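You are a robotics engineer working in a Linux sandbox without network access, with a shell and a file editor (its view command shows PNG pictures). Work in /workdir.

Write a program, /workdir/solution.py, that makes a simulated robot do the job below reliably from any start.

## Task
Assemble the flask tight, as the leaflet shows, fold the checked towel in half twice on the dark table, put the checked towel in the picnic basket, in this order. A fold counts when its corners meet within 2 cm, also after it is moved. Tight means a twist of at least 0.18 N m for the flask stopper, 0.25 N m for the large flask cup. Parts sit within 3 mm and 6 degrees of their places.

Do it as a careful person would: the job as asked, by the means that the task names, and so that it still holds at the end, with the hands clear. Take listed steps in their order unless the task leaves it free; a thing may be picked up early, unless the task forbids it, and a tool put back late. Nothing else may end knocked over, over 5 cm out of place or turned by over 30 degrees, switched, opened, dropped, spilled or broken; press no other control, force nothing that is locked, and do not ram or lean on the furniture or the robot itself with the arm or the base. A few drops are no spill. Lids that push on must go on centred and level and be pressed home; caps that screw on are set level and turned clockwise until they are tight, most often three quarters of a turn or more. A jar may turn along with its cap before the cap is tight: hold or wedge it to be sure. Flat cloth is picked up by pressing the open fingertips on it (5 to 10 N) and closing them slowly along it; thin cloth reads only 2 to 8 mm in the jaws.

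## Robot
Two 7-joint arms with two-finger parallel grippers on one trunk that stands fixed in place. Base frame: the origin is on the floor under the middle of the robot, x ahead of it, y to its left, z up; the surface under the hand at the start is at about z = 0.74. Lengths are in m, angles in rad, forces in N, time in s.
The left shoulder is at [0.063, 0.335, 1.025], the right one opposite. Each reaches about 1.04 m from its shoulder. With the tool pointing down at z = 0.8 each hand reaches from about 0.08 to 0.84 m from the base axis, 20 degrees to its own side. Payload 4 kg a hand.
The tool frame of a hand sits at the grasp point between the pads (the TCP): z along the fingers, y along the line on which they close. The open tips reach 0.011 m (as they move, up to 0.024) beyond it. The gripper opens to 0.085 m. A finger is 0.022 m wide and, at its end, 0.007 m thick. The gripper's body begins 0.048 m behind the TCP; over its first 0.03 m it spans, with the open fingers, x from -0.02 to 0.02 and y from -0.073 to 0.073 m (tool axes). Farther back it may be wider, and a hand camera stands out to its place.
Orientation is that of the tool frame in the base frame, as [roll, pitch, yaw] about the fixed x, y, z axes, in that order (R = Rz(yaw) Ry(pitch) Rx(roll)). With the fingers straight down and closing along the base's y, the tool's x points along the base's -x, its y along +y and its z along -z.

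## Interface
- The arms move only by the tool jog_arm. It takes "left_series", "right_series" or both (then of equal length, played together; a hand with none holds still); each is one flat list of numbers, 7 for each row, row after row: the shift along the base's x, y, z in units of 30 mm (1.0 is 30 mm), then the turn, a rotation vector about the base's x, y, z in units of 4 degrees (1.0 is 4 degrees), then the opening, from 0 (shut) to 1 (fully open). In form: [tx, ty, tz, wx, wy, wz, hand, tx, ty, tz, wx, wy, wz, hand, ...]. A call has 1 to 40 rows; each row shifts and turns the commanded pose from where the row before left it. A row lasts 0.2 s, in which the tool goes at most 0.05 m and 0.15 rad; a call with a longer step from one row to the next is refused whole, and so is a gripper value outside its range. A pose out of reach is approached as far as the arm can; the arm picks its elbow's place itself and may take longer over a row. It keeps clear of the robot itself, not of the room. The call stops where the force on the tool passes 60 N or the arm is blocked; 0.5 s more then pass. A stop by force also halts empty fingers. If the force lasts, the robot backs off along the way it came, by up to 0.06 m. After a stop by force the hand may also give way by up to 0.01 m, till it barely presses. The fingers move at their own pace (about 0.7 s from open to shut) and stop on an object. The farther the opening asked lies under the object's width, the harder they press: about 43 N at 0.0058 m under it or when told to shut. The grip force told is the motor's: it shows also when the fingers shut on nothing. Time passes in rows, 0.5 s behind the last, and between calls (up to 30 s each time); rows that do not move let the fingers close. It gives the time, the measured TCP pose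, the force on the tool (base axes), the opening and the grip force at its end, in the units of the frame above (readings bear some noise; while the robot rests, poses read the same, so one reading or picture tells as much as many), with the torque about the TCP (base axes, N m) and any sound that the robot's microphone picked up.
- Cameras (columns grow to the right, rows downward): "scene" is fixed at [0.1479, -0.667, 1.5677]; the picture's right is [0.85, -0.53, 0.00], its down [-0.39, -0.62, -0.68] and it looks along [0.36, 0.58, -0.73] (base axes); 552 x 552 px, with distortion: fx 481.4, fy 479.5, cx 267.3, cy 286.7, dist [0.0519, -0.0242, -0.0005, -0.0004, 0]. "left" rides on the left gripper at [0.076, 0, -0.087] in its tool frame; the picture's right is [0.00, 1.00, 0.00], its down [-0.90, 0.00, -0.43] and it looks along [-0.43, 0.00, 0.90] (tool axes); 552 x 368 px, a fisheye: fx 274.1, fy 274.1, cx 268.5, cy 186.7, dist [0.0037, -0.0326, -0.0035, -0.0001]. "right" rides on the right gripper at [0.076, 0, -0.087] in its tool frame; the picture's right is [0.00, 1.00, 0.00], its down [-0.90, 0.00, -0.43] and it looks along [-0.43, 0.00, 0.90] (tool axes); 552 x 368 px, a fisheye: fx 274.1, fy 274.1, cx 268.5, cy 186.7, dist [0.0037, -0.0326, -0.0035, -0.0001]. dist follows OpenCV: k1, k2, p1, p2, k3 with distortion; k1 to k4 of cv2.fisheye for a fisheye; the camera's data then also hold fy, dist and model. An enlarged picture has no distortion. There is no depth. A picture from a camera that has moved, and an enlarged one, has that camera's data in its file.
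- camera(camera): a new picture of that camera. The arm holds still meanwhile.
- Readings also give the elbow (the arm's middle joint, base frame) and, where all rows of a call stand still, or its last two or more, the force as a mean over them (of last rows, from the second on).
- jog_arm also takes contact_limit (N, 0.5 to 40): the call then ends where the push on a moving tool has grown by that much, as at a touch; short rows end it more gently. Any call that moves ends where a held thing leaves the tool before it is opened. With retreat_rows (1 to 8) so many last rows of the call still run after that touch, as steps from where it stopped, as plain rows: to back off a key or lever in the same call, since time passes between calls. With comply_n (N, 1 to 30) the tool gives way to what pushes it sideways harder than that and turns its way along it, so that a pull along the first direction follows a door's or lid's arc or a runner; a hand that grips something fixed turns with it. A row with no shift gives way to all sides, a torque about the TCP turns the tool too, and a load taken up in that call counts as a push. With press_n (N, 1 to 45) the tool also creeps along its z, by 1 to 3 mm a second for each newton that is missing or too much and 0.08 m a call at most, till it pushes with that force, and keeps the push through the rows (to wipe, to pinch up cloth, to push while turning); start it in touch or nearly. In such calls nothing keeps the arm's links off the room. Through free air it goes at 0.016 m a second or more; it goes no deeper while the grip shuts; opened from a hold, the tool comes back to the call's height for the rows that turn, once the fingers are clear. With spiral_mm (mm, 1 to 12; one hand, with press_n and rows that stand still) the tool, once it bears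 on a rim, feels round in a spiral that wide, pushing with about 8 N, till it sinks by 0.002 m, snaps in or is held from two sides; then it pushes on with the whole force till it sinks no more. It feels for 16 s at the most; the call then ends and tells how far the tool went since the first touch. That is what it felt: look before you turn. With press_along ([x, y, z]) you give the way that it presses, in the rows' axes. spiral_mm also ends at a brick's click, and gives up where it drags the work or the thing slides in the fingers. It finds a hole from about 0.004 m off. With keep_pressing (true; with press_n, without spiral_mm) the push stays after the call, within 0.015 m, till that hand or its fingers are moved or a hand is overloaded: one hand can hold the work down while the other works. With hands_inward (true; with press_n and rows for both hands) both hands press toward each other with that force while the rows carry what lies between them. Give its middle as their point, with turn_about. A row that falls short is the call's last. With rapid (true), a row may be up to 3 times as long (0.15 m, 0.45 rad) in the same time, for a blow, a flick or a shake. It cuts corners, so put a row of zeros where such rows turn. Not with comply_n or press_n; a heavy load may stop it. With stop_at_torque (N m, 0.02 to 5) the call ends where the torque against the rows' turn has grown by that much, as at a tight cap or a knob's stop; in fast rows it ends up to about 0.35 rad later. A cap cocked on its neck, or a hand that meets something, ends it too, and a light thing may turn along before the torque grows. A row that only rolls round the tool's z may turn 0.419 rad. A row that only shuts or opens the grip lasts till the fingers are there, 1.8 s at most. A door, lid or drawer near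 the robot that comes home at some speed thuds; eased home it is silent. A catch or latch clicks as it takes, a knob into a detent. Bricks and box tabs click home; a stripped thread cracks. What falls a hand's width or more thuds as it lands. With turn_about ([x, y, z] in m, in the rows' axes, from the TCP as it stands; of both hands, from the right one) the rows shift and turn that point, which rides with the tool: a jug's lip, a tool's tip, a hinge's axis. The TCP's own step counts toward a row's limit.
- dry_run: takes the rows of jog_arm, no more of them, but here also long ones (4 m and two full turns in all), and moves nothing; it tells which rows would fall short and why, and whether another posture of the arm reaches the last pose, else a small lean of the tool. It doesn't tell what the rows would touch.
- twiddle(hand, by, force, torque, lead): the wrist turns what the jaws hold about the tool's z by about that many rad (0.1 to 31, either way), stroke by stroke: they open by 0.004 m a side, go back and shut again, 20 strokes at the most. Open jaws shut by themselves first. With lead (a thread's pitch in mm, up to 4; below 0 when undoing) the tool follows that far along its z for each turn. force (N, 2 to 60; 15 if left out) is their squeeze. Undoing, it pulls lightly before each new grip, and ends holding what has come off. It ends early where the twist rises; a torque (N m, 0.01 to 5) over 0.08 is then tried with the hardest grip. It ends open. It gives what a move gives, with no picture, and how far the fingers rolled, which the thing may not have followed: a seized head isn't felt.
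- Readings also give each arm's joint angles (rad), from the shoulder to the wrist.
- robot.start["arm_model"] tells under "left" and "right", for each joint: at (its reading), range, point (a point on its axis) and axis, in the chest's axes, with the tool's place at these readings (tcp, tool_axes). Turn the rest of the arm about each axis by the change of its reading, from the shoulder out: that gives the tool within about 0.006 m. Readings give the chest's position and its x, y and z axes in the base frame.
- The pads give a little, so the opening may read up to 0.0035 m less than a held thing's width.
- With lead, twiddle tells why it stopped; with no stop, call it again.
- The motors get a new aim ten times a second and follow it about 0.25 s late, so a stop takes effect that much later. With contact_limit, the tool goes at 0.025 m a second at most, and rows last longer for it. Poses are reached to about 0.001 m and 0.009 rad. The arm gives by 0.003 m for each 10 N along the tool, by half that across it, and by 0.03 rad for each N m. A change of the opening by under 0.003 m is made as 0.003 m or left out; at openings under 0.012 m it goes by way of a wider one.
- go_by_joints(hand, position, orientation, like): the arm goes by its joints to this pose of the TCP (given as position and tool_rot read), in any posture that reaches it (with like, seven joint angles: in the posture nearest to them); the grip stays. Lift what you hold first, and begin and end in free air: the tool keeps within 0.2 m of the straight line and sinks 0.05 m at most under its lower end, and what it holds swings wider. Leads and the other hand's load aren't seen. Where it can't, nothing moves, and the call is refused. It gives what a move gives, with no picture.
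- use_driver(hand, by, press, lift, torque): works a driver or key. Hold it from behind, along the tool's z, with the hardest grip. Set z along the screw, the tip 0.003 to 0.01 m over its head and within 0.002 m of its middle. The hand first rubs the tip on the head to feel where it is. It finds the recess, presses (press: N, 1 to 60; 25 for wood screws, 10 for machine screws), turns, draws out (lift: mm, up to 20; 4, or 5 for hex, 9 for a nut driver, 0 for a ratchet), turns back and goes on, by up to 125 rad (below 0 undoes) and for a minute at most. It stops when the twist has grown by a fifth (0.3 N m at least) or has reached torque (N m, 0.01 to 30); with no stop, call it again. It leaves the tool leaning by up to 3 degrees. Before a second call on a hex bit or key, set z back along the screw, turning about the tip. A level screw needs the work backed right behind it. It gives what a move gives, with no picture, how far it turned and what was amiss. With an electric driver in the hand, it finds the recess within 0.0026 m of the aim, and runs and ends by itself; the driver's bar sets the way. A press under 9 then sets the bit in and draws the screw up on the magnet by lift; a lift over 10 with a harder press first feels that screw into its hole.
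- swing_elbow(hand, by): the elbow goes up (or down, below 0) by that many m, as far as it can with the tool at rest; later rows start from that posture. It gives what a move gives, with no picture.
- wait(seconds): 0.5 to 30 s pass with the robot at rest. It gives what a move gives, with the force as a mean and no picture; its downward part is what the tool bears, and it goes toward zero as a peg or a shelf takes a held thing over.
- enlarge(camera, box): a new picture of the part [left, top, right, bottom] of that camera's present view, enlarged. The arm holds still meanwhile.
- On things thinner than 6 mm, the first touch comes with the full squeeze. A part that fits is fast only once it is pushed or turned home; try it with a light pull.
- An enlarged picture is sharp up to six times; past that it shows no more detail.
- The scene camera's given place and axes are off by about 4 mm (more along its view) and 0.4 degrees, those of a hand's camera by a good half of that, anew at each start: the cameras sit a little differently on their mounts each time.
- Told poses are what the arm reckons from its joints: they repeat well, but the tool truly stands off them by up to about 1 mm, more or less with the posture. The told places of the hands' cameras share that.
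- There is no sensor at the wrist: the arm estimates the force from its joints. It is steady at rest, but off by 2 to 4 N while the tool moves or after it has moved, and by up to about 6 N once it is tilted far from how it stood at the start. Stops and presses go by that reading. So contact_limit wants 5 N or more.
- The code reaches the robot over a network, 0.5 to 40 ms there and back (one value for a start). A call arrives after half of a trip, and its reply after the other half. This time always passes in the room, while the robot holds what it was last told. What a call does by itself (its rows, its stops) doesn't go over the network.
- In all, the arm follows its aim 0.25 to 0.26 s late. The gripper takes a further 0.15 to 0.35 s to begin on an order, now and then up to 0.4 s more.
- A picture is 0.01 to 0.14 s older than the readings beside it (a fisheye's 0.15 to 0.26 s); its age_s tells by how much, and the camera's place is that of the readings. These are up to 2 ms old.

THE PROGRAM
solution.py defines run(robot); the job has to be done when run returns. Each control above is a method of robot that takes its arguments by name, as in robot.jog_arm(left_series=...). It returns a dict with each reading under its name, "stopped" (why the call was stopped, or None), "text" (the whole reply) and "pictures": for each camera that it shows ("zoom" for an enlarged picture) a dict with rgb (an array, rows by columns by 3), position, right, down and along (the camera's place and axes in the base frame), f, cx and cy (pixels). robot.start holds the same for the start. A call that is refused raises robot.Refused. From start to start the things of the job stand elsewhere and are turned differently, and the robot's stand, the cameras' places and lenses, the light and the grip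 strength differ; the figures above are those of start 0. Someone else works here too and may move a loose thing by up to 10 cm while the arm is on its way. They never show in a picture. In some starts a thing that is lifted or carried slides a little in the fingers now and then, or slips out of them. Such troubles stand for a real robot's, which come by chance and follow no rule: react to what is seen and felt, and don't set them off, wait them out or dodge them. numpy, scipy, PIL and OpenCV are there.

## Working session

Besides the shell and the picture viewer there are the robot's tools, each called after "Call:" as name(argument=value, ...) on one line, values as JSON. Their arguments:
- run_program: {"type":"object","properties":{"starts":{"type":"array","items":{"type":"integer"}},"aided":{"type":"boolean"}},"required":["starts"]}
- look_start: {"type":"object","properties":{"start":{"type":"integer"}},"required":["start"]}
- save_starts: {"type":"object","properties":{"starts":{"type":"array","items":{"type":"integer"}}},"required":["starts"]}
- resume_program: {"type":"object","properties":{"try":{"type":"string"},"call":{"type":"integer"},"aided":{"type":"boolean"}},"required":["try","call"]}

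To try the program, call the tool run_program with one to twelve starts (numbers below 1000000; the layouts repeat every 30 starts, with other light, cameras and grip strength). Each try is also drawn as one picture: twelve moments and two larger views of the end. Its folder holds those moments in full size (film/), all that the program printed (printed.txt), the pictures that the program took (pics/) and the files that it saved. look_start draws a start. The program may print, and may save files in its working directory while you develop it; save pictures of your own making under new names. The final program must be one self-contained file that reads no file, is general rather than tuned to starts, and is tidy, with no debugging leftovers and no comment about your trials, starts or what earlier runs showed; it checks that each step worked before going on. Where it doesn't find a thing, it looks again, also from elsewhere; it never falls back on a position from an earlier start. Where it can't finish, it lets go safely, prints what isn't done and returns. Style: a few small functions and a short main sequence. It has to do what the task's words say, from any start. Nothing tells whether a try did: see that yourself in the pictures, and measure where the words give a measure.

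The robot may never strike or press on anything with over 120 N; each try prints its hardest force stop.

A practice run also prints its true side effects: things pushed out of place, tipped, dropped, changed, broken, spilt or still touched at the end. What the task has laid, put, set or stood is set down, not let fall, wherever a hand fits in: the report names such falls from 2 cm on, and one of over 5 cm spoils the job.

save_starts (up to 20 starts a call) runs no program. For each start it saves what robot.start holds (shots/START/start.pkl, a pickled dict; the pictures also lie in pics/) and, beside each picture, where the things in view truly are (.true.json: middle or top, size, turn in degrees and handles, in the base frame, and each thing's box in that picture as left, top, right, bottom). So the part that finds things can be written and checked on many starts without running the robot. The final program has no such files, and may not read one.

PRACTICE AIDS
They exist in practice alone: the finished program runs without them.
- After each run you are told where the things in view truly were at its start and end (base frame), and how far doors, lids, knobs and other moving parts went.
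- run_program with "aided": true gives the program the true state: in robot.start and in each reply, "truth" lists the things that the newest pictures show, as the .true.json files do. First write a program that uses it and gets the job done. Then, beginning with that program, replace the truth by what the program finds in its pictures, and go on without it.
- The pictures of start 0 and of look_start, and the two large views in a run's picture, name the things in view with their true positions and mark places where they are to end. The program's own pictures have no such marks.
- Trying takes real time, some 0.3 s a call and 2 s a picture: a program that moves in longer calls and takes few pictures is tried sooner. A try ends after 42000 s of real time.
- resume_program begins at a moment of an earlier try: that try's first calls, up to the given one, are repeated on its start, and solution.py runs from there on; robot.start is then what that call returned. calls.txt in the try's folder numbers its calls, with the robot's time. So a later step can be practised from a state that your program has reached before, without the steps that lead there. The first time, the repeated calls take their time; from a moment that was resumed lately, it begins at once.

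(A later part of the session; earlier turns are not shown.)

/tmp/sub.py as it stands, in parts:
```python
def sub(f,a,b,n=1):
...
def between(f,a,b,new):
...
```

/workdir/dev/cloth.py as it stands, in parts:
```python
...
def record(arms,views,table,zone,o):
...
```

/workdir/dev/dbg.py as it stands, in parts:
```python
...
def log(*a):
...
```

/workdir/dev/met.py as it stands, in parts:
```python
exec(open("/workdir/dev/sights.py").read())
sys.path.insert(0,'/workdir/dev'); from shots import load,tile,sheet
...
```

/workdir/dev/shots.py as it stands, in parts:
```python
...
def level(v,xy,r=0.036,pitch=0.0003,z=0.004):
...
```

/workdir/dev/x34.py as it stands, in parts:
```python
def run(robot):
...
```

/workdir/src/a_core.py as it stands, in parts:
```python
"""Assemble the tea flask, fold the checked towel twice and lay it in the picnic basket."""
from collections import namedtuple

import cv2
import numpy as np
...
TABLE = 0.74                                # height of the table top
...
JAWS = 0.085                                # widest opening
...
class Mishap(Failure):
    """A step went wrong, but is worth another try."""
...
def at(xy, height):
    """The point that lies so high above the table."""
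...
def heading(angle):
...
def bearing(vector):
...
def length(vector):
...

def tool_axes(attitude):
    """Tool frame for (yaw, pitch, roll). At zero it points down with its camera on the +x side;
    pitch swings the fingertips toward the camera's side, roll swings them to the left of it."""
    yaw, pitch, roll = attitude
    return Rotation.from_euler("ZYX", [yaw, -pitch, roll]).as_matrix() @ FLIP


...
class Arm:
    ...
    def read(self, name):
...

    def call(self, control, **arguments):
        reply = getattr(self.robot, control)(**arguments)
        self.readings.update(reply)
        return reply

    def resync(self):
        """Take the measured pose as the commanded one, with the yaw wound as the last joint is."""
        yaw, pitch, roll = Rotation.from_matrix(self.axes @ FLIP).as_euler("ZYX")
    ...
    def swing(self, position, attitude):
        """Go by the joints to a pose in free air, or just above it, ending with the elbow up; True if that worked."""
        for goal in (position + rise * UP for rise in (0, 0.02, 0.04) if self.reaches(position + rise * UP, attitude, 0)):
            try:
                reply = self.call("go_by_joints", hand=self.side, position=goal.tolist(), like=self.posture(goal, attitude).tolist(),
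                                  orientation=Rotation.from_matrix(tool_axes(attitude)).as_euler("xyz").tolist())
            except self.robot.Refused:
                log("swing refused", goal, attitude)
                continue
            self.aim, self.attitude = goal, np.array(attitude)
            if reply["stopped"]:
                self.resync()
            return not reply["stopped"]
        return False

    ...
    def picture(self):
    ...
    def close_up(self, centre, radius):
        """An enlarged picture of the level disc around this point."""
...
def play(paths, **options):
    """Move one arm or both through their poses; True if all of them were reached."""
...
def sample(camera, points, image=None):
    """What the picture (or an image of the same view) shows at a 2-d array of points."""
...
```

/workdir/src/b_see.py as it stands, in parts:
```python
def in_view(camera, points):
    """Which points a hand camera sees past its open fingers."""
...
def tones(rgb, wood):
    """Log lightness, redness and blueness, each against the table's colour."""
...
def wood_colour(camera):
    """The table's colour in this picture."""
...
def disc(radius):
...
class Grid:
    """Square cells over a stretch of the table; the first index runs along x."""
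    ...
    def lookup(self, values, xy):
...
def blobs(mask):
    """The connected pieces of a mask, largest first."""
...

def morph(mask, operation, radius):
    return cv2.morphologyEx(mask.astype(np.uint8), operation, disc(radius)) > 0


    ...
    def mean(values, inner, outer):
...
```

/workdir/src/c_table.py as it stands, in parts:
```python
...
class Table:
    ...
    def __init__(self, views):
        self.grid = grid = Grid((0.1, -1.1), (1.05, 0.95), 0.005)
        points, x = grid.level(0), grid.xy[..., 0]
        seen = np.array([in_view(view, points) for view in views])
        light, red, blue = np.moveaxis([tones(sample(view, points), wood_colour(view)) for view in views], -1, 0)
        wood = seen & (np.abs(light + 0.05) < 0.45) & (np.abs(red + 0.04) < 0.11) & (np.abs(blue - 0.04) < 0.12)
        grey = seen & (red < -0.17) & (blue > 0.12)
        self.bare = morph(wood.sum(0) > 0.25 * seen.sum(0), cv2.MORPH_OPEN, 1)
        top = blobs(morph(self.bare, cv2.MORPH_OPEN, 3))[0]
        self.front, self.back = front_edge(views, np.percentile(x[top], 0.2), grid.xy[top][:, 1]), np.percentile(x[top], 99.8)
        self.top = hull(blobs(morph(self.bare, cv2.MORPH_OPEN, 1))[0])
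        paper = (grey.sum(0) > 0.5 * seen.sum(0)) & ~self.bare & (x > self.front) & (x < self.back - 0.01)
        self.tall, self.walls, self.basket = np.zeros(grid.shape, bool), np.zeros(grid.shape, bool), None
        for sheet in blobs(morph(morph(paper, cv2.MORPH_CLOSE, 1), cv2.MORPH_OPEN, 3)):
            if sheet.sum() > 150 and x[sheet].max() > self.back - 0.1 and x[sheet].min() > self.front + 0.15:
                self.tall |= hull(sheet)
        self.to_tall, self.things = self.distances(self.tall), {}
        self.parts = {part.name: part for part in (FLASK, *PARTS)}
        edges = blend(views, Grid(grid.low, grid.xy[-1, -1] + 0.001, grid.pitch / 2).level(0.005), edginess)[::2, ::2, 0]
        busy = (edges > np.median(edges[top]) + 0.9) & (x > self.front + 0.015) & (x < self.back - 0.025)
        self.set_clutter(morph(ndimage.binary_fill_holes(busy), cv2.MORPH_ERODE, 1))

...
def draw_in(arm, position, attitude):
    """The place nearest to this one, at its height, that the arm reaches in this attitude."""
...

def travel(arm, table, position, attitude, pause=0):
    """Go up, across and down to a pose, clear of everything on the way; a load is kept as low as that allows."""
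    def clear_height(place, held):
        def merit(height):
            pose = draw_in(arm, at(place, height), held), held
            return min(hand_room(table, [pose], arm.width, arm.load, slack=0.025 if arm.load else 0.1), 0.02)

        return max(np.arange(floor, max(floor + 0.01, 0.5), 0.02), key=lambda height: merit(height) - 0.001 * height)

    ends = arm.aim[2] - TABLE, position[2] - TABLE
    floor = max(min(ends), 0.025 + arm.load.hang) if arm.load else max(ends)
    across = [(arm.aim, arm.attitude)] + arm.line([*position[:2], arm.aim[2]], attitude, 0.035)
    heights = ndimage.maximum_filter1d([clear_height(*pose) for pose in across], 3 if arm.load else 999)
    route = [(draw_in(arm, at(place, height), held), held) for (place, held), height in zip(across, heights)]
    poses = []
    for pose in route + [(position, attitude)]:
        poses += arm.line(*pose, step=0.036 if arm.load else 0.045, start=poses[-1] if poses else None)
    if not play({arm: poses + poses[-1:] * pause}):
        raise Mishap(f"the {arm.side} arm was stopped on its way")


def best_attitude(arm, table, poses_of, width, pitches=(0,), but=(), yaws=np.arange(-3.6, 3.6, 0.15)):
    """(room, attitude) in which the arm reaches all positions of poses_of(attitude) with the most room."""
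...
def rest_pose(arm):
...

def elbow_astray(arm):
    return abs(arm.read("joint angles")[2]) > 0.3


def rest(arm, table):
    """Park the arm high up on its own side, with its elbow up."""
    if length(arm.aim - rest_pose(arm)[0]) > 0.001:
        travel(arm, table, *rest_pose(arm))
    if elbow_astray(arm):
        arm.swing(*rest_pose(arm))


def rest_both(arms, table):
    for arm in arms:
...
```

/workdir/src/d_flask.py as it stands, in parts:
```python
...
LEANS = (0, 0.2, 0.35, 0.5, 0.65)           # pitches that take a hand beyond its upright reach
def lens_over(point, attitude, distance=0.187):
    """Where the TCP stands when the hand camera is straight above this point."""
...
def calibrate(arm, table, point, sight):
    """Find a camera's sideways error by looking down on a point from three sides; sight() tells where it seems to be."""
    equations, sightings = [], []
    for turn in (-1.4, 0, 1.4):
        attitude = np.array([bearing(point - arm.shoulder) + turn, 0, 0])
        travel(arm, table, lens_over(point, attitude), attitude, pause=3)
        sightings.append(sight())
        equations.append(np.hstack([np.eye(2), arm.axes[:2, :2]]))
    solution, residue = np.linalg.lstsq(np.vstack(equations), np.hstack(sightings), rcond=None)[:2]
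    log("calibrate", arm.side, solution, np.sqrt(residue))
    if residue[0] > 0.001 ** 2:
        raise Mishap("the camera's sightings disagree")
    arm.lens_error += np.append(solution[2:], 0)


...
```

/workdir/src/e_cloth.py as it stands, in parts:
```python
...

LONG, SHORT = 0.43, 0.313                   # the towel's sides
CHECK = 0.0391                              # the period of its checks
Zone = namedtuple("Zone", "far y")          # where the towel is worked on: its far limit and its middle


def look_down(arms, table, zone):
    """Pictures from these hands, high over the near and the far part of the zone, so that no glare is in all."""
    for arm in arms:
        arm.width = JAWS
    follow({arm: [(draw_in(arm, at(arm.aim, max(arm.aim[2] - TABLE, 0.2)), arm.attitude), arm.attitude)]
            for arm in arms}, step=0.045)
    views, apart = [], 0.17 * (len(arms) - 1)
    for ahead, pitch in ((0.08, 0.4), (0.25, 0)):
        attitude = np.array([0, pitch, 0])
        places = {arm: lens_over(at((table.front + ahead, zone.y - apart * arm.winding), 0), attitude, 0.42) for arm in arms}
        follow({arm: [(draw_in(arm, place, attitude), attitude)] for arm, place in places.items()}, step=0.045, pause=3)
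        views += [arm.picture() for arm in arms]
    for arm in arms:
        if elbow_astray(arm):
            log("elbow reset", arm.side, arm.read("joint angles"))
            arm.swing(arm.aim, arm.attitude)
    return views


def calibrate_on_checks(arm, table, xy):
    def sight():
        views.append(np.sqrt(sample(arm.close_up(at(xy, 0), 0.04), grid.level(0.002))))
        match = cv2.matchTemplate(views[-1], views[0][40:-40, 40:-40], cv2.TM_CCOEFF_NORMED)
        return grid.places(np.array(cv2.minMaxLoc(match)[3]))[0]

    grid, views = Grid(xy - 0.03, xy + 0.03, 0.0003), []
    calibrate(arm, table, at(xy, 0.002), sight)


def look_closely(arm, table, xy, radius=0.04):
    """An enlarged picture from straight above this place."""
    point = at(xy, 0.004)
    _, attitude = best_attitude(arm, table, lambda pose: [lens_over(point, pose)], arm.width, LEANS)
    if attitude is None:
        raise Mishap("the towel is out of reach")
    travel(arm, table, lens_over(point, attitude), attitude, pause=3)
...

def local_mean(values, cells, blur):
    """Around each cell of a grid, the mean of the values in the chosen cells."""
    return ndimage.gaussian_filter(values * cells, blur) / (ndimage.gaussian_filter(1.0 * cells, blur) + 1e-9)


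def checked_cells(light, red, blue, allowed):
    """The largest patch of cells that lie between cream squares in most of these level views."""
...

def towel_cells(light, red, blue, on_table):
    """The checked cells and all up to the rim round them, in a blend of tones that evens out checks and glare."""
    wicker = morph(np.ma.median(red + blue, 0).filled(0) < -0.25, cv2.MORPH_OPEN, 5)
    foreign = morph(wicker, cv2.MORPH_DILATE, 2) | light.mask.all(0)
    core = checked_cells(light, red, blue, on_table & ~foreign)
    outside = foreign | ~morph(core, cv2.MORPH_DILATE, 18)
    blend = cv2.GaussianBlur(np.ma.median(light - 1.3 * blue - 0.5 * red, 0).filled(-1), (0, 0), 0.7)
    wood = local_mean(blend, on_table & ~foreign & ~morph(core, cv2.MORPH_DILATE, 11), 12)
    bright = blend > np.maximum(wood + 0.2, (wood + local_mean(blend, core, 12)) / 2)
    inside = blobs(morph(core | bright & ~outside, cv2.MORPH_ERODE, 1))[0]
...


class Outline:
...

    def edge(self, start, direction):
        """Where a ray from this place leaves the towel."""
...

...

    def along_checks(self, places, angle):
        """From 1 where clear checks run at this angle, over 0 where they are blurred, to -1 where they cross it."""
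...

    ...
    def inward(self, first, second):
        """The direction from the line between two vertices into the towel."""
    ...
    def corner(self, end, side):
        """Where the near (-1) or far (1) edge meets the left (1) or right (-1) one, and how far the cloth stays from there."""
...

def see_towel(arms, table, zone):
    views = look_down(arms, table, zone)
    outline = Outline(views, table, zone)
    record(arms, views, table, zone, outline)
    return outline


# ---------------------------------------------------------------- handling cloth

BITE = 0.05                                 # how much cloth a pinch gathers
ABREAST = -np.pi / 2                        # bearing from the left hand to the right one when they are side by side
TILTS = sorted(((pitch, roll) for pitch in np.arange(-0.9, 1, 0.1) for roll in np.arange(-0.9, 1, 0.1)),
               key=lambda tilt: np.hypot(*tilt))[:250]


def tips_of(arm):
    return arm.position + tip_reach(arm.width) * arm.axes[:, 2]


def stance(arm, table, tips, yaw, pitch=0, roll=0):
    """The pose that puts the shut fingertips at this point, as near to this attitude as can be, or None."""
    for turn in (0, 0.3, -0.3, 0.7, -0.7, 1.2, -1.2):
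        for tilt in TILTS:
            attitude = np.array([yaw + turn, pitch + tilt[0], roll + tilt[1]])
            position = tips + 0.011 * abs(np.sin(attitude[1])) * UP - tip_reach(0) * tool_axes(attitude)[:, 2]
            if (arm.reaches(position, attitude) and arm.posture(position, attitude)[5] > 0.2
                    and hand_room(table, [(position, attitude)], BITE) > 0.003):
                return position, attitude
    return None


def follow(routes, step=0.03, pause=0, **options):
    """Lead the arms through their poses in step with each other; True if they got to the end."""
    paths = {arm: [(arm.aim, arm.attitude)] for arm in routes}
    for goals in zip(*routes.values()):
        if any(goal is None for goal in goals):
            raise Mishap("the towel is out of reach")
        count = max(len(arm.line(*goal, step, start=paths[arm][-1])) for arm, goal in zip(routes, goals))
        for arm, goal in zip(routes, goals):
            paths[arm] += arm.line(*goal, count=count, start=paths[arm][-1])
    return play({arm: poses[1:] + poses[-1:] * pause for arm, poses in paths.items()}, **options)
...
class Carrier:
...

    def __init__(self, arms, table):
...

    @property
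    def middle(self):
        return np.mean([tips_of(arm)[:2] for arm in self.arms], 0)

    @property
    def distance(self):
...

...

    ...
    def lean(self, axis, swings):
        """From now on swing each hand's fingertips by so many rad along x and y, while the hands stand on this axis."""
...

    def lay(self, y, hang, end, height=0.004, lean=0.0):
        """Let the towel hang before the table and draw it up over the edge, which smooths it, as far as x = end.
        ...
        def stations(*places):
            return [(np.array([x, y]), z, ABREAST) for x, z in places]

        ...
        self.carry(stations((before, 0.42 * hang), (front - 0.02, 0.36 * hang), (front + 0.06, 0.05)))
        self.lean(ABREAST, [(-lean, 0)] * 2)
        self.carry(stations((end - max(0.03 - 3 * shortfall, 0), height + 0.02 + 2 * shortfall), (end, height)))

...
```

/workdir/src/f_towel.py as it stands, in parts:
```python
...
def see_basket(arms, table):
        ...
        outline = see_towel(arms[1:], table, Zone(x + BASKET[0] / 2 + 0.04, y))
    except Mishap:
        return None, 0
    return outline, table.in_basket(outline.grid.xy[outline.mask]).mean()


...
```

```bash
cd /workdir && cat runs/082_start112/log.txt | cut -c1-700; cat runs/082_start112/printed.txt | tail -5; grep -n '!!' runs/080_start112/log.txt | head -5 | cut -c1-400
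```

```text
start 114.2 [0.8264 0.2891 0.7965] [-0.002   0.201   0.0016] joints [-0.087  1.314 -0.747  0.517 -2.36  -1.248  2.871] elbow [0.4641 0.372  1.1361] model [ 0.0585  1.2382  0.      0.5319  0.014   1.1709 -0.0608]
rested 129.2 [0.4201 0.4782 1.1201] [0.  0.1 0. ] joints [-0.374  0.108  0.059  1.51  -0.047  1.429  0.436] elbow [0.1011 0.3522 1.4431] model [-0.4239  0.1127  0.      1.5055 -0.0415  1.4323  0.4278]
rested 129.2 [0.4201 0.4782 1.1201] [0.  0.1 0. ] joints [-0.374  0.108  0.059  1.51  -0.047  1.429  0.436] elbow [0.1011 0.3522 1.4431] model [-0.4239  0.1127  0.      1.5055 -0.0415  1.4323  0.4278]
True
swung 129.9 [0.42   0.4782 1.1202] [0.  0.1 0. ] joints [-0.374  0.108  0.059  1.511 -0.047  1.429  0.436] elbow [0.1011 0.3522 1.4431] model [-0.4239  0.1127  0.      1.5055 -0.0415  1.4323  0.4278]
7:   !! 117.1 ['left hand out of reach, approached as far as the arm can: row 4 (row 4: joint 4, 7 at its end (1 is at the shoulder); short by 0.0']
9:   !! 119.2 ['left hand out of reach, approached as far as the arm can: row 1 (row 1: joint 4, 7 at its end (1 is at the shoulder); short by 0.0']
11:   !! 121.6 ['left hand out of reach, approached as far as the arm can: row 1 (row 1: joint 4, 7 at its end (1 is at the shoulder); short by 0.0']
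13:   !! 123.9 ['left hand out of reach, approached as far as the arm can: row 1 (row 1: joint 4, 7 at its end (1 is at the shoulder); short by 0.0']
15:   !! 126.3 ['left hand out of reach, approached as far as the arm can: row 1 (row 1: joint 4, 7 at its end (1 is at the shoulder); short by 0.0']
```

```bash
cd /workdir && head -30 runs/080_start112/log.txt | cut -c1-260; sed -n 55,80p runs/080_start112/calls.txt | cut -c1-200; cat runs/082_start112/calls.txt | tail -8 | cut -c1-200
```

```text
layout 22 [0.68, 0.31] Zone(far=0.787, y=0.0)
  picked tea flask l t 25.4 [0.5031 0.0462 0.8938] [-0.6  0.5  0. ] F [0.1, 0.0, 0.1] T [0.0, 0.1, -0.03] op 0.0472 39.2
  picked cork sleeve l t 45.9 [0.6641 0.334  0.8084] [0.15 0.5  0.  ] F [0.6, -0.2, -2.8] T [0.09, -0.12, 0.19] op 0.0608 39.2
  picked leaf infuser l t 65.3 [0.5064 0.3057 0.8048] [-0.   0.5  0. ] F [0.0, 0.1, -0.7] T [0.05, 0.01, -0.06] op 0.034 39.6
  picked stopper seal l t 84.8 [0.4572 0.2361 0.7666] [-0.75  0.65  0.  ] F [1.3, -0.9, -1.1] T [-0.01, 0.08, -0.32] op 0.0335 39.9
  picked flask stopper l t 106.4 [0.5539 0.2152 0.7748] [-0.3  0.2  0. ] F [-1.3, 0.5, -1.2] T [-0.06, -0.16, 0.02] op 0.0344 39.7
   !! 117.1 ['left hand out of reach, approached as far as the arm can: row 4 (row 4: joint 4, 7 at its end (1 is at the shoulder); short by 0.0']
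prelude the left arm was stopped on its way
   !! 119.2 ['left hand out of reach, approached as far as the arm can: row 1 (row 1: joint 4, 7 at its end (1 is at the shoulder); short by 0.0']
prelude the left arm was stopped on its way
   !! 121.6 ['left hand out of reach, approached as far as the arm can: row 1 (row 1: joint 4, 7 at its end (1 is at the shoulder); short by 0.0']
prelude the left arm was stopped on its way
   !! 123.9 ['left hand out of reach, approached as far as the arm can: row 1 (row 1: joint 4, 7 at its end (1 is at the shoulder); short by 0.0']
prelude the left arm was stopped on its way
   !! 126.3 ['left hand out of reach, approached as far as the arm can: row 1 (row 1: joint 4, 7 at its end (1 is at the shoulder); short by 0.0']
prelude the left arm was stopped on its way
   !! 128.1 ['left hand out of reach, approached as far as the arm can: row 1 (row 1: joint 4, 7 at its end (1 is at the shoulder); short by 0.0']
prelude the left arm was stopped on its way
   !! 130.5 ['left hand out of reach, approached as far as the arm can: row 1 (row 1: joint 4, 7 at its end (1 is at the shoulder); short by 0.0']
prelude the left arm was stopped on its way
   !! 132.8 ['left hand out of reach, approached as far as the arm can: row 1 (row 1: joint 4, 7 at its end (1 is at the shoulder); short by 0.0']
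prelude the left arm was stopped on its way
   !! 134.9 ['left hand out of reach, approached as far as the arm can: row 1 (row 1: joint 4, 7 at its end (1 is at the shoulder); short by 0.0']
prelude the left arm was stopped on its way
   !! 136.7 ['left hand out of reach, approached as far as the arm can: row 1 (row 1: joint 4, 7 at its end (1 is at the shoulder); short by 0.0']
55 95.2 s jog_arm
56 95.2 s camera
57 100.1 s jog_arm
58 101.6 s jog_arm
59 102.5 s jog_arm
60 103.2 s jog_arm
61 103.9 s jog_arm
62 104.6 s jog_arm
63 106.4 s jog_arm
64 110.2 s jog_arm
65 112.2 s jog_arm
66 113.3 s jog_arm
67 114.2 s jog_arm
68 117.1 s jog_arm
69 117.1 s camera
70 119.2 s jog_arm
71 119.2 s camera
72 121.6 s jog_arm
73 121.6 s camera
74 123.9 s jog_arm
75 123.9 s camera
76 126.3 s jog_arm
77 126.3 s camera
78 128.1 s jog_arm
79 128.1 s camera
80 130.5 s jog_arm
66 113.3 s jog_arm
67 114.2 s jog_arm
68 114.2 s camera
69 114.2 s camera
70 114.2 s camera
71 119.2 s jog_arm
72 129.2 s go_by_joints
73 129.9 s go_by_joints
```

```bash
cd /workdir && cat > /tmp/z.py <<'E'
import glob,re,json,numpy as np
np.set_printoptions(linewidth=200)
for d in sorted(glob.glob('runs/080_start*')):
    row=None
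    for l in open(d+'/log.txt'):
        if l.startswith('ATTEMPT'):
            if row: print(row)
            w=l.split(); row='%s.%s k%s l%s/%s r%s'%(d[14:],w[1],w[3],w[5],w[6],w[8]); order=None
        m=re.match(r'(FLAT|STRIP|RESULT) t .*? (\[\[.*\]\])',l)
        if m and m[1]!='STRIP':
            c=np.array(json.loads(m[2]))
            if m[1]=='FLAT':
                i=np.argsort(c[:,0]); n=sorted(i[:2],key=lambda k:-c[k,1]); f=sorted(i[2:],key=lambda k:-c[k,1]); order=n+f
                row+=' | flat z%s'%c[order,2].tolist()
            else:
                dd=c[:,None]-c; g=np.linalg.norm(dd,axis=-1); gx=np.linalg.norm(dd[...,:2],axis=-1)
                if g.max()>300: row+=' | strip z%s p %d %d'%(c[order,2].tolist(),g[order[0],order[2]],g[order[1],order[3]])
                else: row+=' | z%s xy %d G %d'%(c[order,2].tolist(),gx.max(),g.max())
    if row: print(row)
E
python3 /tmp/z.py | sed 's/, /,/g' | grep flat
```

```text
100.0 k0 l0.0/0.0 r0.35 | flat z[5,1,4,19] | strip z[9,4,1,6] p 9 8 | z[15,1,3,1] xy 7 G 15 | z[22,6,8,6] xy 12 G 17
103.0 k3 l0.0/0.45 r0.35 | flat z[-35,0,1,2] | strip z[1,1,11,1] p 108 35
103.1 k0 l0.4/0.0 r-0.1 | flat z[6,1,15,16] | strip z[13,3,1,1] p 12 8 | z[17,1,1,3] xy 12 G 18 | z[23,6,6,8] xy 11 G 20
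103.2 k1 l0.0/0.0 r-0.5 | flat z[13,15,16,3] | strip z[12,20,5,1] p 8 22 | z[23,5,13,16] xy 20 G 23 | z[28,9,21,24] xy 22 G 22
109.0 k1 l0.0/0.0 r-0.1 | flat z[1,2,15,1] | strip z[1,12,1,5] p 8 9 | z[4,1,1,1] xy 16 G 16 | z[7,6,6,6] xy 18 G 18
111.0 k1 l0.4/0.0 r-0.5 | flat z[2,3,10,15] | strip z[7,5,1,1] p 6 5 | z[1,8,7,5] xy 27 G 27 | z[6,26,17,7] xy 30 G 30
111.1 k2 l0.0/0.45 r0.35 | flat z[9,3,1,19] | strip z[14,4,7,5] p 7 9 | z[1,14,2,6] xy 24 G 24 | z[6,21,6,15] xy 27 G 29
114.0 k3 l0.0/0.45 r-0.5 | flat z[10,1,32,14] | strip z[19,4,13,1] p 9 7 | z[23,2,18,4] xy 7 G 21 | z[13,9,15,10] xy 90 G 90
117.0 k2 l0.0/0.45 r-0.5 | flat z[1,1,15,15] | strip z[1,2,1,1] p 8 6
117.1 k3 l0.4/0.0 r0.35 | flat z[2,3,6,35] | strip z[1,4,1,1] p 31 102
94.0 k0 l0.0/0.0 r-0.5 | flat z[3,1,8,1] | strip z[1,1,1,1] p 39 15
94.1 k1 l0.4/0.45 r0.35 | flat z[1,4,17,30] | strip z[2,7,1,3] p 3 7 | z[5,1,2,1] xy 10 G 10 | z[10,6,7,6] xy 21 G 21
94.2 k2 l0.0/0.45 r-0.1 | flat z[7,11,9,1] | strip z[13,21,1,3] p 12 25 | z[20,1,7,3] xy 30 G 35
```

```bash
cd /workdir && cp src/e_cloth.py dev/old_e_080.py && cp src/f_towel.py dev/old_f_080.py && cp src/g_main.py dev/old_g_080.py && cat dev/sub.py && grep -h -A1 'RESULT' runs/080_start*/log.txt | grep -c . ; grep -h -B2 'fits' runs/080_start*/log.txt | grep -E 'fits|max gap' | paste - - | sed 's/  */ /g' | cut -c1-150; grep -h calibrate runs/080_start*/log.txt | cut -c1-100; grep -h "clamped r [0-9./]*$" runs/080_start*/log.txt | tr '\n' ' '
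```

```text
def sub(f,a,b,n=1):
    f='/workdir/'+f; s=open(f).read(); assert s.count(a)>=1,(f,a); assert n==0 or s.count(a)==n,(f,a,s.count(a)); open(f,'w').write(s.replace(a,b))
def between(f,a,b,new):
    f='/workdir/'+f; s=open(f).read(); i=s.index(a); j=s.index(b,i+1) if b else len(s); open(f,'w').write(s[:i]+new+s[j:])
89
 max gap xy 437 xyz 437 pairs [8, 9, 434, 433]	 fits [0.0035 0.008 ] 1.0032
 max gap xy 7 xyz 15 pairs [7, 12, 4, 15]	 fits [0.006 0.0039] 1.0029
 max gap xy 464 xyz 464 pairs [109, 35, 429, 434]	 fits [0.0377 0.0317] 1.1421
 max gap xy 436 xyz 436 pairs [12, 8, 427, 436]	 fits [0.0035 0.01 ] 1.0125
 max gap xy 12 xyz 19 pairs [17, 9, 18, 9]	 fits [0.0014 0.0078] 1.0041
 max gap xy 437 xyz 437 pairs [23, 9, 437, 424]	 fits [0.0028 0.0147] 1.0201
 max gap xy 20 xyz 23 pairs [23, 12, 15, 23]	 fits [0.0084 0.0071] 0.9993
 max gap xy 435 xyz 435 pairs [8, 9, 434, 427]	 fits [0.0058 0.0045] 0.9928
 max gap xy 17 xyz 17 pairs [11, 17, 4, 9]	 fits [0.0039 0.0056] 0.9875
 max gap xy 434 xyz 434 pairs [6, 5, 432, 433]	 fits [0.0046 0.0084] 1.014
 max gap xy 27 xyz 28 pairs [21, 4, 26, 8]	 fits [0.0065 0.0115] 1.0187
 max gap xy 437 xyz 437 pairs [9, 8, 434, 430]	 fits [0.0042 0.0122] 1.0183
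 max gap xy 24 xyz 25 pairs [14, 22, 5, 19]	 fits [0.0081 0.0075] 1.0271
 max gap xy 433 xyz 433 pairs [8, 10, 430, 428]	 fits [0.0009 0.018 ] 1.0167
 max gap xy 7 xyz 21 pairs [5, 6, 16, 21]	 fits [0.0068 0.008 ] 1.0134
 max gap xy 439 xyz 439 pairs [8, 6, 437, 431]	 fits [0.0023 0.006 ] 0.9872
 max gap xy 469 xyz 469 pairs [31, 103, 430, 438]	 fits [0.0241 0.0224] 1.0472
 max gap xy 451 xyz 451 pairs [39, 15, 435, 437]	 fits [0.0155 0.012 ] 1.029
 max gap xy 437 xyz 437 pairs [3, 7, 434, 434]	 fits [0.0067 0.0023] 0.9881
 max gap xy 10 xyz 10 pairs [6, 9, 9, 3]	 fits [0.0057 0.0046] 0.9985
 max gap xy 431 xyz 431 pairs [26, 12, 428, 420]	 fits [0.0025 0.0101] 0.9967
 max gap xy 30 xyz 36 pairs [24, 14, 36, 15]	 fits [0.018 0.0101] 1.0833
calibrate left [ 0.4561  0.2508  0.0019 -0.0001] [0.0006]
calibrate right [ 0.4618 -0.0115 -0.0027  0.0016] [0.0002]
calibrate left [ 0.4761  0.3301 -0.001   0.0016] [0.0007]
calibrate right [0.4977 0.0725 0.0012 0.0005] [0.0006]
calibrate left [ 0.4174  0.1193 -0.0028 -0.0018] [0.0006]
calibrate right [ 0.4146 -0.1382 -0.0001  0.0006] [0.0002]
calibrate left [ 0.4719 -0.0175 -0.0008 -0.0011] [0.0007]
calibrate right [ 0.4829 -0.2755  0.0011  0.0016] [0.0007]
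calibrate left [ 0.51    0.1228 -0.0007  0.0022] [0.0003]
calibrate right [ 0.5019 -0.1355  0.0001  0.0007] [0.0003]
calibrate left [ 0.5143  0.104  -0.0005  0.0002] [0.0004]
calibrate right [ 0.5261 -0.1608 -0.0053 -0.002 ] [0.0005]
calibrate left [0.4906 0.1527 0.0018 0.0011] [0.0001]
calibrate right [ 0.5163 -0.1084 -0.0012  0.0006] [0.0002]
calibrate left [0.5308 0.19   0.001  0.0007] [0.0009]
calibrate right [ 0.5146 -0.0723 -0.0005 -0.0014] [0.0001]
    clamped r 4.3/39     clamped r 4.3/32     clamped r 4.9/32     clamped r 4.8/34     clamped r 5.5/21     clamped r 3.9/34     clamped r 13.7/20     clamped r 13.4/14 
```

```bash
cd /workdir && cat > /tmp/e1.py <<'E'
import sys; sys.path.insert(0,'/workdir/dev')
from sub import sub,between
A,B,C,D,E_,F,G=('src/'+n+'.py' for n in('a_core','b_see','c_table','d_flask','e_cloth','f_towel','g_main'))
# refusals become mishaps
sub(A,'''        reply = getattr(self.robot, control)(**arguments)
''','''        try:
            reply = getattr(self.robot, control)(**arguments)
        except self.robot.Refused as refusal:
            log("REFUSED", control, str(refusal)[:200])
            raise Mishap(f"{control} was refused: {refusal}") from refusal
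''')
sub(A,'''            except self.robot.Refused:
                log("swing refused", goal, attitude)
''','''            except Mishap:
''')
sub(A,'''from collections import namedtuple
''','''from collections import namedtuple
from contextlib import suppress
''')
sub(A,'''def tool_axes(''','''def unit(vector):
    return vector / length(vector)


def tool_axes(''')
sub(A,'''    def call(self, control''','''    @property
    def clock(self):
        return self.readings["clock"]

    def call(self, control''')
sub(B,'''def morph(''','''def largest(mask):
    if not mask.any():
        raise Mishap("a picture did not show what it should")
    return blobs(mask)[0]


def morph(''')
sub(C,'blobs(morph(self.bare, cv2.MORPH_OPEN, 3))[0]','largest(morph(self.bare, cv2.MORPH_OPEN, 3))')
sub(C,'blobs(morph(self.bare, cv2.MORPH_OPEN, 1))[0]','largest(morph(self.bare, cv2.MORPH_OPEN, 1))')
sub(C,'''    if not play({arm: poses + poses[-1:] * pause}):
        raise''','''    if not play({arm: poses + poses[-1:] * pause}):
        unwind(arm)
        raise''')
sub(C,'''def travel(''','''def elbow_astray(arm):
    return abs(arm.read("joint angles")[2]) > 0.3


def unwind(arm):
    """If an empty arm has strayed from its usual posture, bring it back to that high over the table."""
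    if elbow_astray(arm) and not arm.load and arm.width > 0:
        log("UNWIND", arm.side, arm.read("joint angles"))
        attitude = np.array([bearing(arm.aim - arm.shoulder), 0.2, 0])
        arm.swing(draw_in(arm, at(arm.aim, max(arm.aim[2] - TABLE, 0.32)), attitude), attitude)


def travel(''')
sub(C,'''def elbow_astray(arm):
    return abs(arm.read("joint angles")[2]) > 0.3


def rest(arm''','''def rest(arm''')
sub(C,'''    if elbow_astray(arm):
        arm.swing(*rest_pose(arm))
''','''    if elbow_astray(arm):
        arm.swing(*rest_pose(arm))
''')
sub(D,'residue[0] > 0.001 ** 2','residue[0] > 0.0015 ** 2')

between(E_,'LONG, SHORT =','def local_mean','''LONG, SHORT = 0.43, 0.313                   # the towel's sides
CHECK = 0.0391                              # the period of its checks
STRIPE = 0.008                              # from each of its middle lines to the middle of the next red stripe
ON_WOOD, ON_WICKER = (1, -0.5, -1.3), (1, 2, 1)         # mixes of tones in which it stands out from these
PATCH = Grid([-0.024] * 2, [0.036] * 2, 0.0004).xy      # cells round one of its corners, counted along its sides

# A stretch in which to look for the towel: its limits along x, its middle along y, and the mix for its ground.
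Zone = namedtuple("Zone", "near far y mix", defaults=[ON_WOOD])


def look_down(arms, zone):
    """Pictures from these hands, high over the near and the far part of the zone, so that no glare is in all."""
    for arm in arms:
        arm.width = JAWS
    follow({arm: [(draw_in(arm, at(arm.aim, max(arm.aim[2] - TABLE, 0.2)), arm.attitude), arm.attitude)]
            for arm in arms}, step=0.045)
    views, apart = [], 0.17 * (len(arms) - 1)
    for ahead, pitch in ((0.08, 0.4), (0.25, 0)):
        attitude = np.array([0, pitch, 0])
        places = {arm: lens_over(at((zone.near + ahead, zone.y - apart * arm.winding), 0), attitude, 0.42) for arm in arms}
        follow({arm: [(draw_in(arm, place, attitude), attitude)] for arm, place in places.items()}, step=0.045, pause=3)
        views += [arm.picture() for arm in arms]
    for arm in filter(elbow_astray, arms):
        log("elbow reset", arm.side, arm.read("joint angles"))
        arm.swing(arm.aim, arm.attitude)
    return views


def look_closely(arm, table, xy, toward, shifts):
    """Enlarged pictures of a place, taken above it and shifted so far to the side that lies this way."""
    def places(attitude):
        aside = tool_axes(attitude)[:, 1]
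        return [lens_over(point, attitude) + np.copysign(shift, aside[:2] @ toward) * aside for shift in shifts]

    point, views = at(xy, 0.004), []
    room, attitude = best_attitude(arm, table, places, arm.width, LEANS)
    if room <= 0:
        raise Mishap("the towel is out of the camera's reach")
    for place in places(attitude):
        travel(arm, table, place, attitude, pause=3)
        views.append(arm.close_up(point, 0.04))
    return views


def calibrate_on_checks(arm, table, xy):
    def sight():
        views.append(np.sqrt(sample(arm.close_up(at(xy, 0), 0.04), grid.level(0.002))))
        match = cv2.matchTemplate(views[-1], views[0][40:-40, 40:-40], cv2.TM_CCOEFF_NORMED)
        return grid.places(np.array(cv2.minMaxLoc(match)[3]))[0]

    grid, views = Grid(xy - 0.03, xy + 0.03, 0.0003), []
    calibrate(arm, table, at(xy, 0.002), sight)


''')
between(E_,'def towel_cells','    def edge(','''def towel_cells(light, red, blue, on_table, mix):
    """The checked cells and all up to the rim round them, in a mix of tones that evens out checks and glare."""
    wicker = morph(np.ma.median(red + blue, 0).filled(0) < -0.25, cv2.MORPH_OPEN, 5)
    foreign = morph(wicker, cv2.MORPH_DILATE, 2) | light.mask.all(0)
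    core = checked_cells(light, red, blue, on_table & ~foreign)
    outside = foreign | ~morph(core, cv2.MORPH_DILATE, 18)
    mixed = cv2.GaussianBlur(np.ma.median(mix[0] * light + mix[1] * red + mix[2] * blue, 0).filled(-1), (0, 0), 0.7)
    ground = local_mean(mixed, on_table & ~foreign & ~morph(core, cv2.MORPH_DILATE, 11), 12)
    bright = mixed > np.maximum(ground + 0.2, (ground + local_mean(mixed, core, 12)) / 2)
    inside = largest(morph(core | bright & ~outside, cv2.MORPH_ERODE, 1))
    image = cv2.merge([np.uint8(np.clip(100 + 120 * mixed, 0, 255))] * 3)
    cells = cv2.watershed(image, np.int32(np.where(inside, 2, outside))) == 2
    return ndimage.binary_fill_holes(largest(morph(morph(cells, cv2.MORPH_CLOSE, 2), cv2.MORPH_OPEN, 1)))


class Outline:
    """The towel as seen from above: the cells that it covers, and which way its checks run."""

    def __init__(self, views, table, zone):
        self.grid = grid = Grid((zone.near - 0.04, zone.y - 0.62), (zone.near + 0.46, zone.y + 0.45), 0.002)
        points = grid.level(0.003)
        x = grid.xy[..., 0]
        seen = np.array([in_view(view, points) for view in views]) & (x > zone.near - 0.02) & (x < zone.far)
        layers = [tones(cv2.blur(sample(view, points), (2, 2)), wood_colour(view)) for view in views]
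        light, red, blue = (np.ma.array(tone, mask=~seen) for tone in np.moveaxis(layers, -1, 0))
        self.mask = towel_cells(light, red, blue, x > zone.near + 0.008, zone.mix)
        self.handy = (x > zone.near + 0.03) & (x < zone.far - 0.04) & (table.grid.lookup(table.to_clutter, grid.xy) > 0.035)
        self.area = self.mask.sum() * grid.pitch ** 2
        self.depth = (ndimage.distance_transform_edt(self.mask) - ndimage.distance_transform_edt(~self.mask)) * grid.pitch
        redness = red.mean(0).filled(0)
        self.checks = (redness - redness[self.mask].mean()) * (self.depth > 0.004)
        waves = {angle: np.exp(2j * np.pi / CHECK * grid.xy @ heading(angle)) for angle in np.arange(12) * np.pi / 12}
        self.grain = sum(np.exp(4j * angle) * np.abs(ndimage.gaussian_filter(self.checks * wave, 10)) ** 2
                         for angle, wave in waves.items())
        self.clear = 0.3 * np.percentile(np.abs(self.grain[self.mask]), 90)
        cells = cv2.findNonZero(self.mask.astype(np.uint8))
        self.vertices = grid.places(cv2.approxPolyDP(cv2.convexHull(cells), 4, True))
        box = grid.places(cv2.boxPoints(cv2.minAreaRect(cells)))
        self.centre = box.mean(0)
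        self.ahead = unit(max(box - np.roll(box, 1, 0), key=lambda side: side[0] / length(side)))
        self.left = heading(bearing(self.ahead) + np.pi / 2)
        self.size = np.ptp(box @ np.transpose([self.ahead, self.left]), axis=0)
        self.folded = 0.88 * self.size.prod() < self.area < 0.56 * LONG * SHORT

''')
sub(E_,'''    def along_checks(''','''    def middle_line(self, guesses, across):
        """These places, shifted onto the towel's middle line by the stripe beside it; None if they are too far off."""
        offsets = self.grid.xy[self.mask] - guesses[:, None]
        waves = np.exp(2j * np.pi / CHECK * offsets @ across - (length(offsets) / 0.04) ** 2) @ self.checks[self.mask]
        shifts = np.angle(waves) / (2 * np.pi) * CHECK
        shifts -= np.copysign(STRIPE, np.median(shifts))
        log("    stripe", np.round(1000 * shifts, 1))
        return guesses + np.outer(shifts, across) if np.abs(shifts).max() < STRIPE else None

    def along_checks(''')
between(E_,'def see_towel','# ---------------------------------------------------------------- handling cloth','''def see_towel(arms, table, zone):
    views = look_down(arms, zone)
    outline = Outline(views, table, zone)
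    record(arms, views, table, zone, outline)
    return outline


def corner_cells(rgb):
    """Which cells of a patch round a corner show cloth."""
    depth = PATCH.min(-1)
    image = tones(rgb, np.median(rgb[depth > 0.012], 0))
    seeds = np.select([image[..., 0] + image[..., 1] < -0.55, depth > 0.012, depth > 0, depth > -0.017],
                      [cv2.GC_BGD, cv2.GC_FGD, cv2.GC_PR_FGD, cv2.GC_PR_BGD], cv2.GC_BGD)
    cv2.setRNGSeed(0)
    labels = cv2.grabCut(np.uint8(np.clip(160 + image * [100, 200, 200], 0, 255)), np.uint8(seeds),
                         None, None, None, 3, cv2.GC_INIT_WITH_MASK)[0]
    return largest(morph(morph(labels % 2, cv2.MORPH_CLOSE, 4), cv2.MORPH_OPEN, 3) & (depth < 0.036))


class Corner:
    """A corner of an outline as seen from close by: where its sides meet, and how far the cloth stays from there."""

    def __init__(self, arm, table, outline, end, side, shifts=(0,)):
        self.rough = outline.corner(end, side)[0]
        self.inward = np.array([-end * outline.ahead, -side * outline.left])
        self.views = look_closely(arm, table, self.rough, self.inward.sum(0), shifts)
        self.cloth = corner_cells(self.patch(self.views[0], 0.005, 0.8))
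        offset = PATCH[self.cloth & (PATCH.max(-1) < 0.028)].min(0, initial=0.028)
        self.tip, self.cells = self.rough + offset @ self.inward, PATCH - offset
        self.miss = length(self.cells[self.cloth]).min()
        keep_corner(arm, self)

    def patch(self, view, height, blur):
        points = np.dstack([self.rough + PATCH @ self.inward, np.full(PATCH.shape[:2], TABLE + height)])
        return cv2.GaussianBlur(sample(view, points), (0, 0), blur)

    def height(self):
        """How high the cloth stands near the tip: the level at which the edges in two views fall together."""
        def agreement(level):
            first, second = (np.concatenate(np.gradient(np.log(self.patch(view, level, 2) + 8), axis=(0, 1)), -1)
                             for view in self.views)
            both, *each = (ndimage.gaussian_filter((a * b).sum(-1), 7) for a, b in ((first, second), (first,) * 2, (second,) * 2))
            return both / np.sqrt(np.prod(each, 0) + 1e-18)

        levels = np.arange(0, 0.034, 0.001)
        match = np.array([agreement(level) for level in levels])
        sure = self.cloth & (self.cells.sum(-1) < 0.025) & (match.max(0) > 0.78)
        return np.percentile(levels[match.argmax(0)][sure], 95) if sure.sum() > 40 else levels[-1]


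def shows_flap(arm, table, outline):
    """Whether the dark line under a turned-up edge runs anywhere across the top of the folded towel."""
    middle, attitude = at(outline.centre, 0.005), np.array([0, 0.25, 0])
    travel(arm, table, draw_in(arm, lens_over(middle, attitude, 0.355), attitude), attitude, pause=3)
    cells = Grid(0.022 - outline.size / 2, outline.size / 2 - 0.022, 0.0007).xy
    view = arm.close_up(middle, 0.15)
    red = sample(view, middle + cells @ np.array([[*outline.ahead, 0], [*outline.left, 0]]))[..., 0]
    lines = cv2.morphologyEx(cv2.GaussianBlur(np.log(red + 4), (0, 0), 1), cv2.MORPH_BLACKHAT, disc(5))
    keep_top(arm, view, outline, lines)
    return np.percentile(lines, 99.5) > 0.08


''')
sub(E_,' & (depth < 0.036))',')')
sub(E_,'''    def lay(self, y, hang, end, height=0.004, lean=0.0):''','''    def lay(self, y, hang, end, height=0.004, lean=0.0, axis=ABREAST):''')
sub(E_,'return [(np.array([x, y]), z, ABREAST) for x, z in places]','return [(np.array([x, y]), z, axis) for x, z in places]')
sub(E_,'self.lean(ABREAST, [(-lean, 0)] * 2)','self.lean(axis, [(-lean, 0)] * 2)')
E
python3 /tmp/e1.py; grep -n "blackhat\|BLACKHAT" -r /tmp/*.py dev/*.py | head
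```

```text
/tmp/e1.py:235:    lines = cv2.morphologyEx(cv2.GaussianBlur(np.log(red + 4), (0, 0), 1), cv2.MORPH_BLACKHAT, disc(5))
/tmp/t2.py:6:    red=np.log(cv2.GaussianBlur(sample(v,P)[...,0],(0,0),1)); hat=cv2.morphologyEx(red,cv2.MORPH_BLACKHAT,disc(5))
```

```bash
cd /workdir && cat /tmp/t2.py dev/shots.py dev/mock.py
```

```text
src=open('/tmp/t.py').read(); exec(src[:src.index('T=[]')])
T=[]
for n in sorted({k[:-2] for k in D if k.endswith('_k')}):
    v,c,xy,a,b=D[n+'_k']; tip=sharp(v,xy,np.array([a,b]))[2]; v=D[n+'_m'][0]
    cells=Grid((0.022,0.022),(0.19,0.135),0.0007).xy; P=np.dstack([tip+cells@np.array([a,b]),np.full(cells.shape[:2],TABLE+0.008)])
    red=np.log(cv2.GaussianBlur(sample(v,P)[...,0],(0,0),1)); hat=cv2.morphologyEx(red,cv2.MORPH_BLACKHAT,disc(5))
    print(n,'%.3f %.3f'%(hat.max(),np.percentile(hat,99.5)))
    im=cv2.cvtColor(np.uint8(np.clip(hat*1200,0,255)),cv2.COLOR_GRAY2BGR)[:238,:160].copy(); cv2.putText(im,n,(1,10),0,0.4,(0,255,0),1); T.append(im)
sheet(T,9)
import sys,glob,pickle,numpy as np,cv2
exec(open('/workdir/src/a_core.py').read()); exec(open('/workdir/src/b_see.py').read()); V={}
def load(pat,run='080'):
    out=[]
    for f in sorted(glob.glob(f'/workdir/runs/{run}_start*/shot_{pat}.pkl')):
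        v,c,xy,lay=pickle.load(open(f,'rb')); out.append((f.split('start')[1].replace('/shot_','.')[:-4],v,c,np.array(xy)))
    return out
def level(v,xy,r=0.036,pitch=0.0003,z=0.004):
    g=Grid(xy[:2]-r,xy[:2]+r,pitch); return g,sample(v,g.level(z))
def tile(name,v,c,xy,r=0.036,n=240,z=0.004,marks=()):
    g,im=level(v,xy,r,2*r/n,z); im=np.clip(im*(150/np.percentile(im,70)).clip(0.7,2.5),0,255).astype(np.uint8)[:n,:n][::-1,::-1,::-1].copy()
    px=lambda p:tuple(int(round(t)) for t in (n-1-(np.array(p[:2])-g.low)/g.pitch)[::-1])
    if c is not None:
        for k,p in enumerate(c):
            o=v['position']; q=o+(p-o)*(o[2]-TABLE-z)/(o[2]-p[2])
            cv2.circle(im,px(q),4,(255,0,0),1); cv2.putText(im,'%d:%d'%(k,round(1000*(p[2]-TABLE))),(px(q)[0]+5,px(q)[1]-3),0,0.38,(255,0,0),1)
    for p in marks: cv2.drawMarker(im,px(p),(0,255,0),cv2.MARKER_CROSS,9,1)
    cv2.putText(im,name,(3,12),0,0.42,(0,255,0),1); return im
def sheet(ts,w=6,f='/tmp/m.png'):
    ts=ts+[ts[0]*0]*(-len(ts)%w); cv2.imwrite(f,np.vstack([np.hstack(ts[i:i+w]) for i in range(0,len(ts),w)]))
if __name__=='__main__':
    S=load(sys.argv[1]); a,b=(int(x) for x in sys.argv[2].split(':')) if len(sys.argv)>2 else (0,24)
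    print(len(S)); sheet([tile(*s) for s in S[a:b]])
# kinematic mock: runs folds and pack on every layout and reports rows that my arm model cannot reach
import sys,numpy as np,types
sys.path.insert(0,'/workdir'); import solution as S
from scipy.spatial.transform import Rotation
for n in ('log','show','st','rel','peek','peek_scene','gaps','mark','keep','record'): setattr(S,n,lambda *a,**k:None)
PROB=[]
class M(S.Arm):
    def __init__(s,side,pair):
        s.side=side; s.winding=-1 if side=='left' else 1; s.shoulder=np.array([0.06,-0.33*s.winding,1.025]); s.width=S.JAWS; s.load=None; s.pair=pair; pair.append(s)
        s.aim,s.attitude=S.rest_pose(s); s.attitude=np.array(s.attitude,float)
    position=property(lambda s:s.aim); axes=property(lambda s:S.tool_axes(s.attitude)); opening=property(lambda s:max(s.width,0.0041))
    def read(s,n): return {'finger_force':30,'joint angles':np.zeros(7)}[n]
    def resync(s): pass
    def picture(s): return None
    def call(s,*a,**k): return {}
def play(paths,**o):
    import traceback; where=[f.name for f in traceback.extract_stack()][1:-1]; where='>'.join(w for w in where if w not in('follow','go','carry','<module>','lift'))
    n=max(map(len,paths.values())); worst={}
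    for k in range(n):
        for a,p in paths.items():
            a.aim,a.attitude=p[min(k,len(p)-1)]
            span=S.length(a.aim-0.31*S.tool_axes(a.attitude)[:,2]-a.shoulder); j=a.posture(a.aim,a.attitude)
            if j is None: worst[a.side+' reach']=max(worst.get(a.side+' reach',0),round(max(0.245-span,span-0.735),3)); worst[a.side+' span']=round(span,2)
            elif not a.reaches(a.aim,a.attitude,0): worst[a.side+' joint']=np.round(j[5:],1).tolist()
        if all(a.posture(a.aim,a.attitude) is not None for a in a.pair):
            g=S.arms_gap({b:(b.aim,b.attitude) for b in a.pair})
            if g<0.09: worst['gap']=min(worst.get('gap',9),round(g,3))
    if worst: PROB.append((where,worst))
    return True
S.play=play
class Rect(S.Outline):
    def __init__(s,centre,size,table,zone):
        s.grid=g=S.Grid(centre-0.3,centre+0.3,0.002); s.mask=np.all(np.abs(g.xy-centre)<np.array(size)/2,-1)
        s.depth=(S.ndimage.distance_transform_edt(s.mask)-S.ndimage.distance_transform_edt(~s.mask))*0.002
        s.centre,s.ahead,s.left,s.size=centre,np.array([1.,0]),np.array([0,1.]),np.array(size); s.area=s.size.prod(); s.folded=False
        x=g.xy[...,0]; s.handy=(x>table.front+0.03)&(x<zone.far-0.05)
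S.drift=lambda b,a,w,xy,most:np.array([-most,0]); S.wood_colour=lambda v:0; S.find_basket=lambda v:None
def one(s,dy=0):
    t,z=S.true_table(s); z=S.Zone(z.far,z.y+dy); pair=[]; arms=M('left',pair),M('right',pair); PROB.clear()
    try:
        S.look_down(arms,t,z); o=Rect(np.array([z.far-0.035-0.14,z.y]),(0.29,0.43),t,z)
        p=S.hem_poses(arms,t,o,o.corner(-1,1)[0],o.corner(-1,-1)[0])
        if p is None: PROB.append(('near hem',None))
        else:
            S.approach(p); S.follow({a:[q] for a,q in p.items()}); S.pinch(p); c=S.Carrier(arms,t); c.span=0.4; c.carry([(c.middle,0.2,S.ABREAST),(np.array([t.front+0.13,z.y]),0.38,S.ABREAST)]); c.lay(z.y,S.SHORT,z.far-0.035); S.release(arms); S.look_down(arms,t,z)
        for side in (1,-1):
            if S.end_poses(arms,t,o,side) is None: PROB.append(('end %d'%side,None))
        S.fold_lengthwise(arms,t,z,o); m=np.mean([S.tips_of(a)[:2] for a in arms],0); S.look_down(arms,t,z)
        S.fold_across(arms,t,z,Rect(m-[0.066,0],(0.1565,0.43),t,z)); m=np.mean([S.tips_of(a)[:2] for a in arms],0); S.look_down(arms,t,z)
        S.see_basket=lambda arms,t:(S.rest(arms[0],t),S.look_down(arms[1:],t,S.Zone(0,t.basket[0][1])),(Rect(m,(0.217,0.1565),t,z),1))[2]
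        S.pack(arms,t,Rect(m-[0.095,0],(0.217,0.1565),t,z),0.02); S.rest_both(arms,t)
    except S.Failure as f:
        import traceback; PROB.append(('FAIL',str(f),[x.name for x in traceback.extract_tb(f.__traceback__)][1:]))
    if PROB: print(s,'front %.2f far %.2f y %.2f'%(t.front,z.far,z.y),*PROB,sep='\n     ' if len(PROB)>1 else ' ')
for a in sys.argv[1:] or range(30): one(*[f(v) for f,v in zip((int,float),str(a).split(':'))])
```

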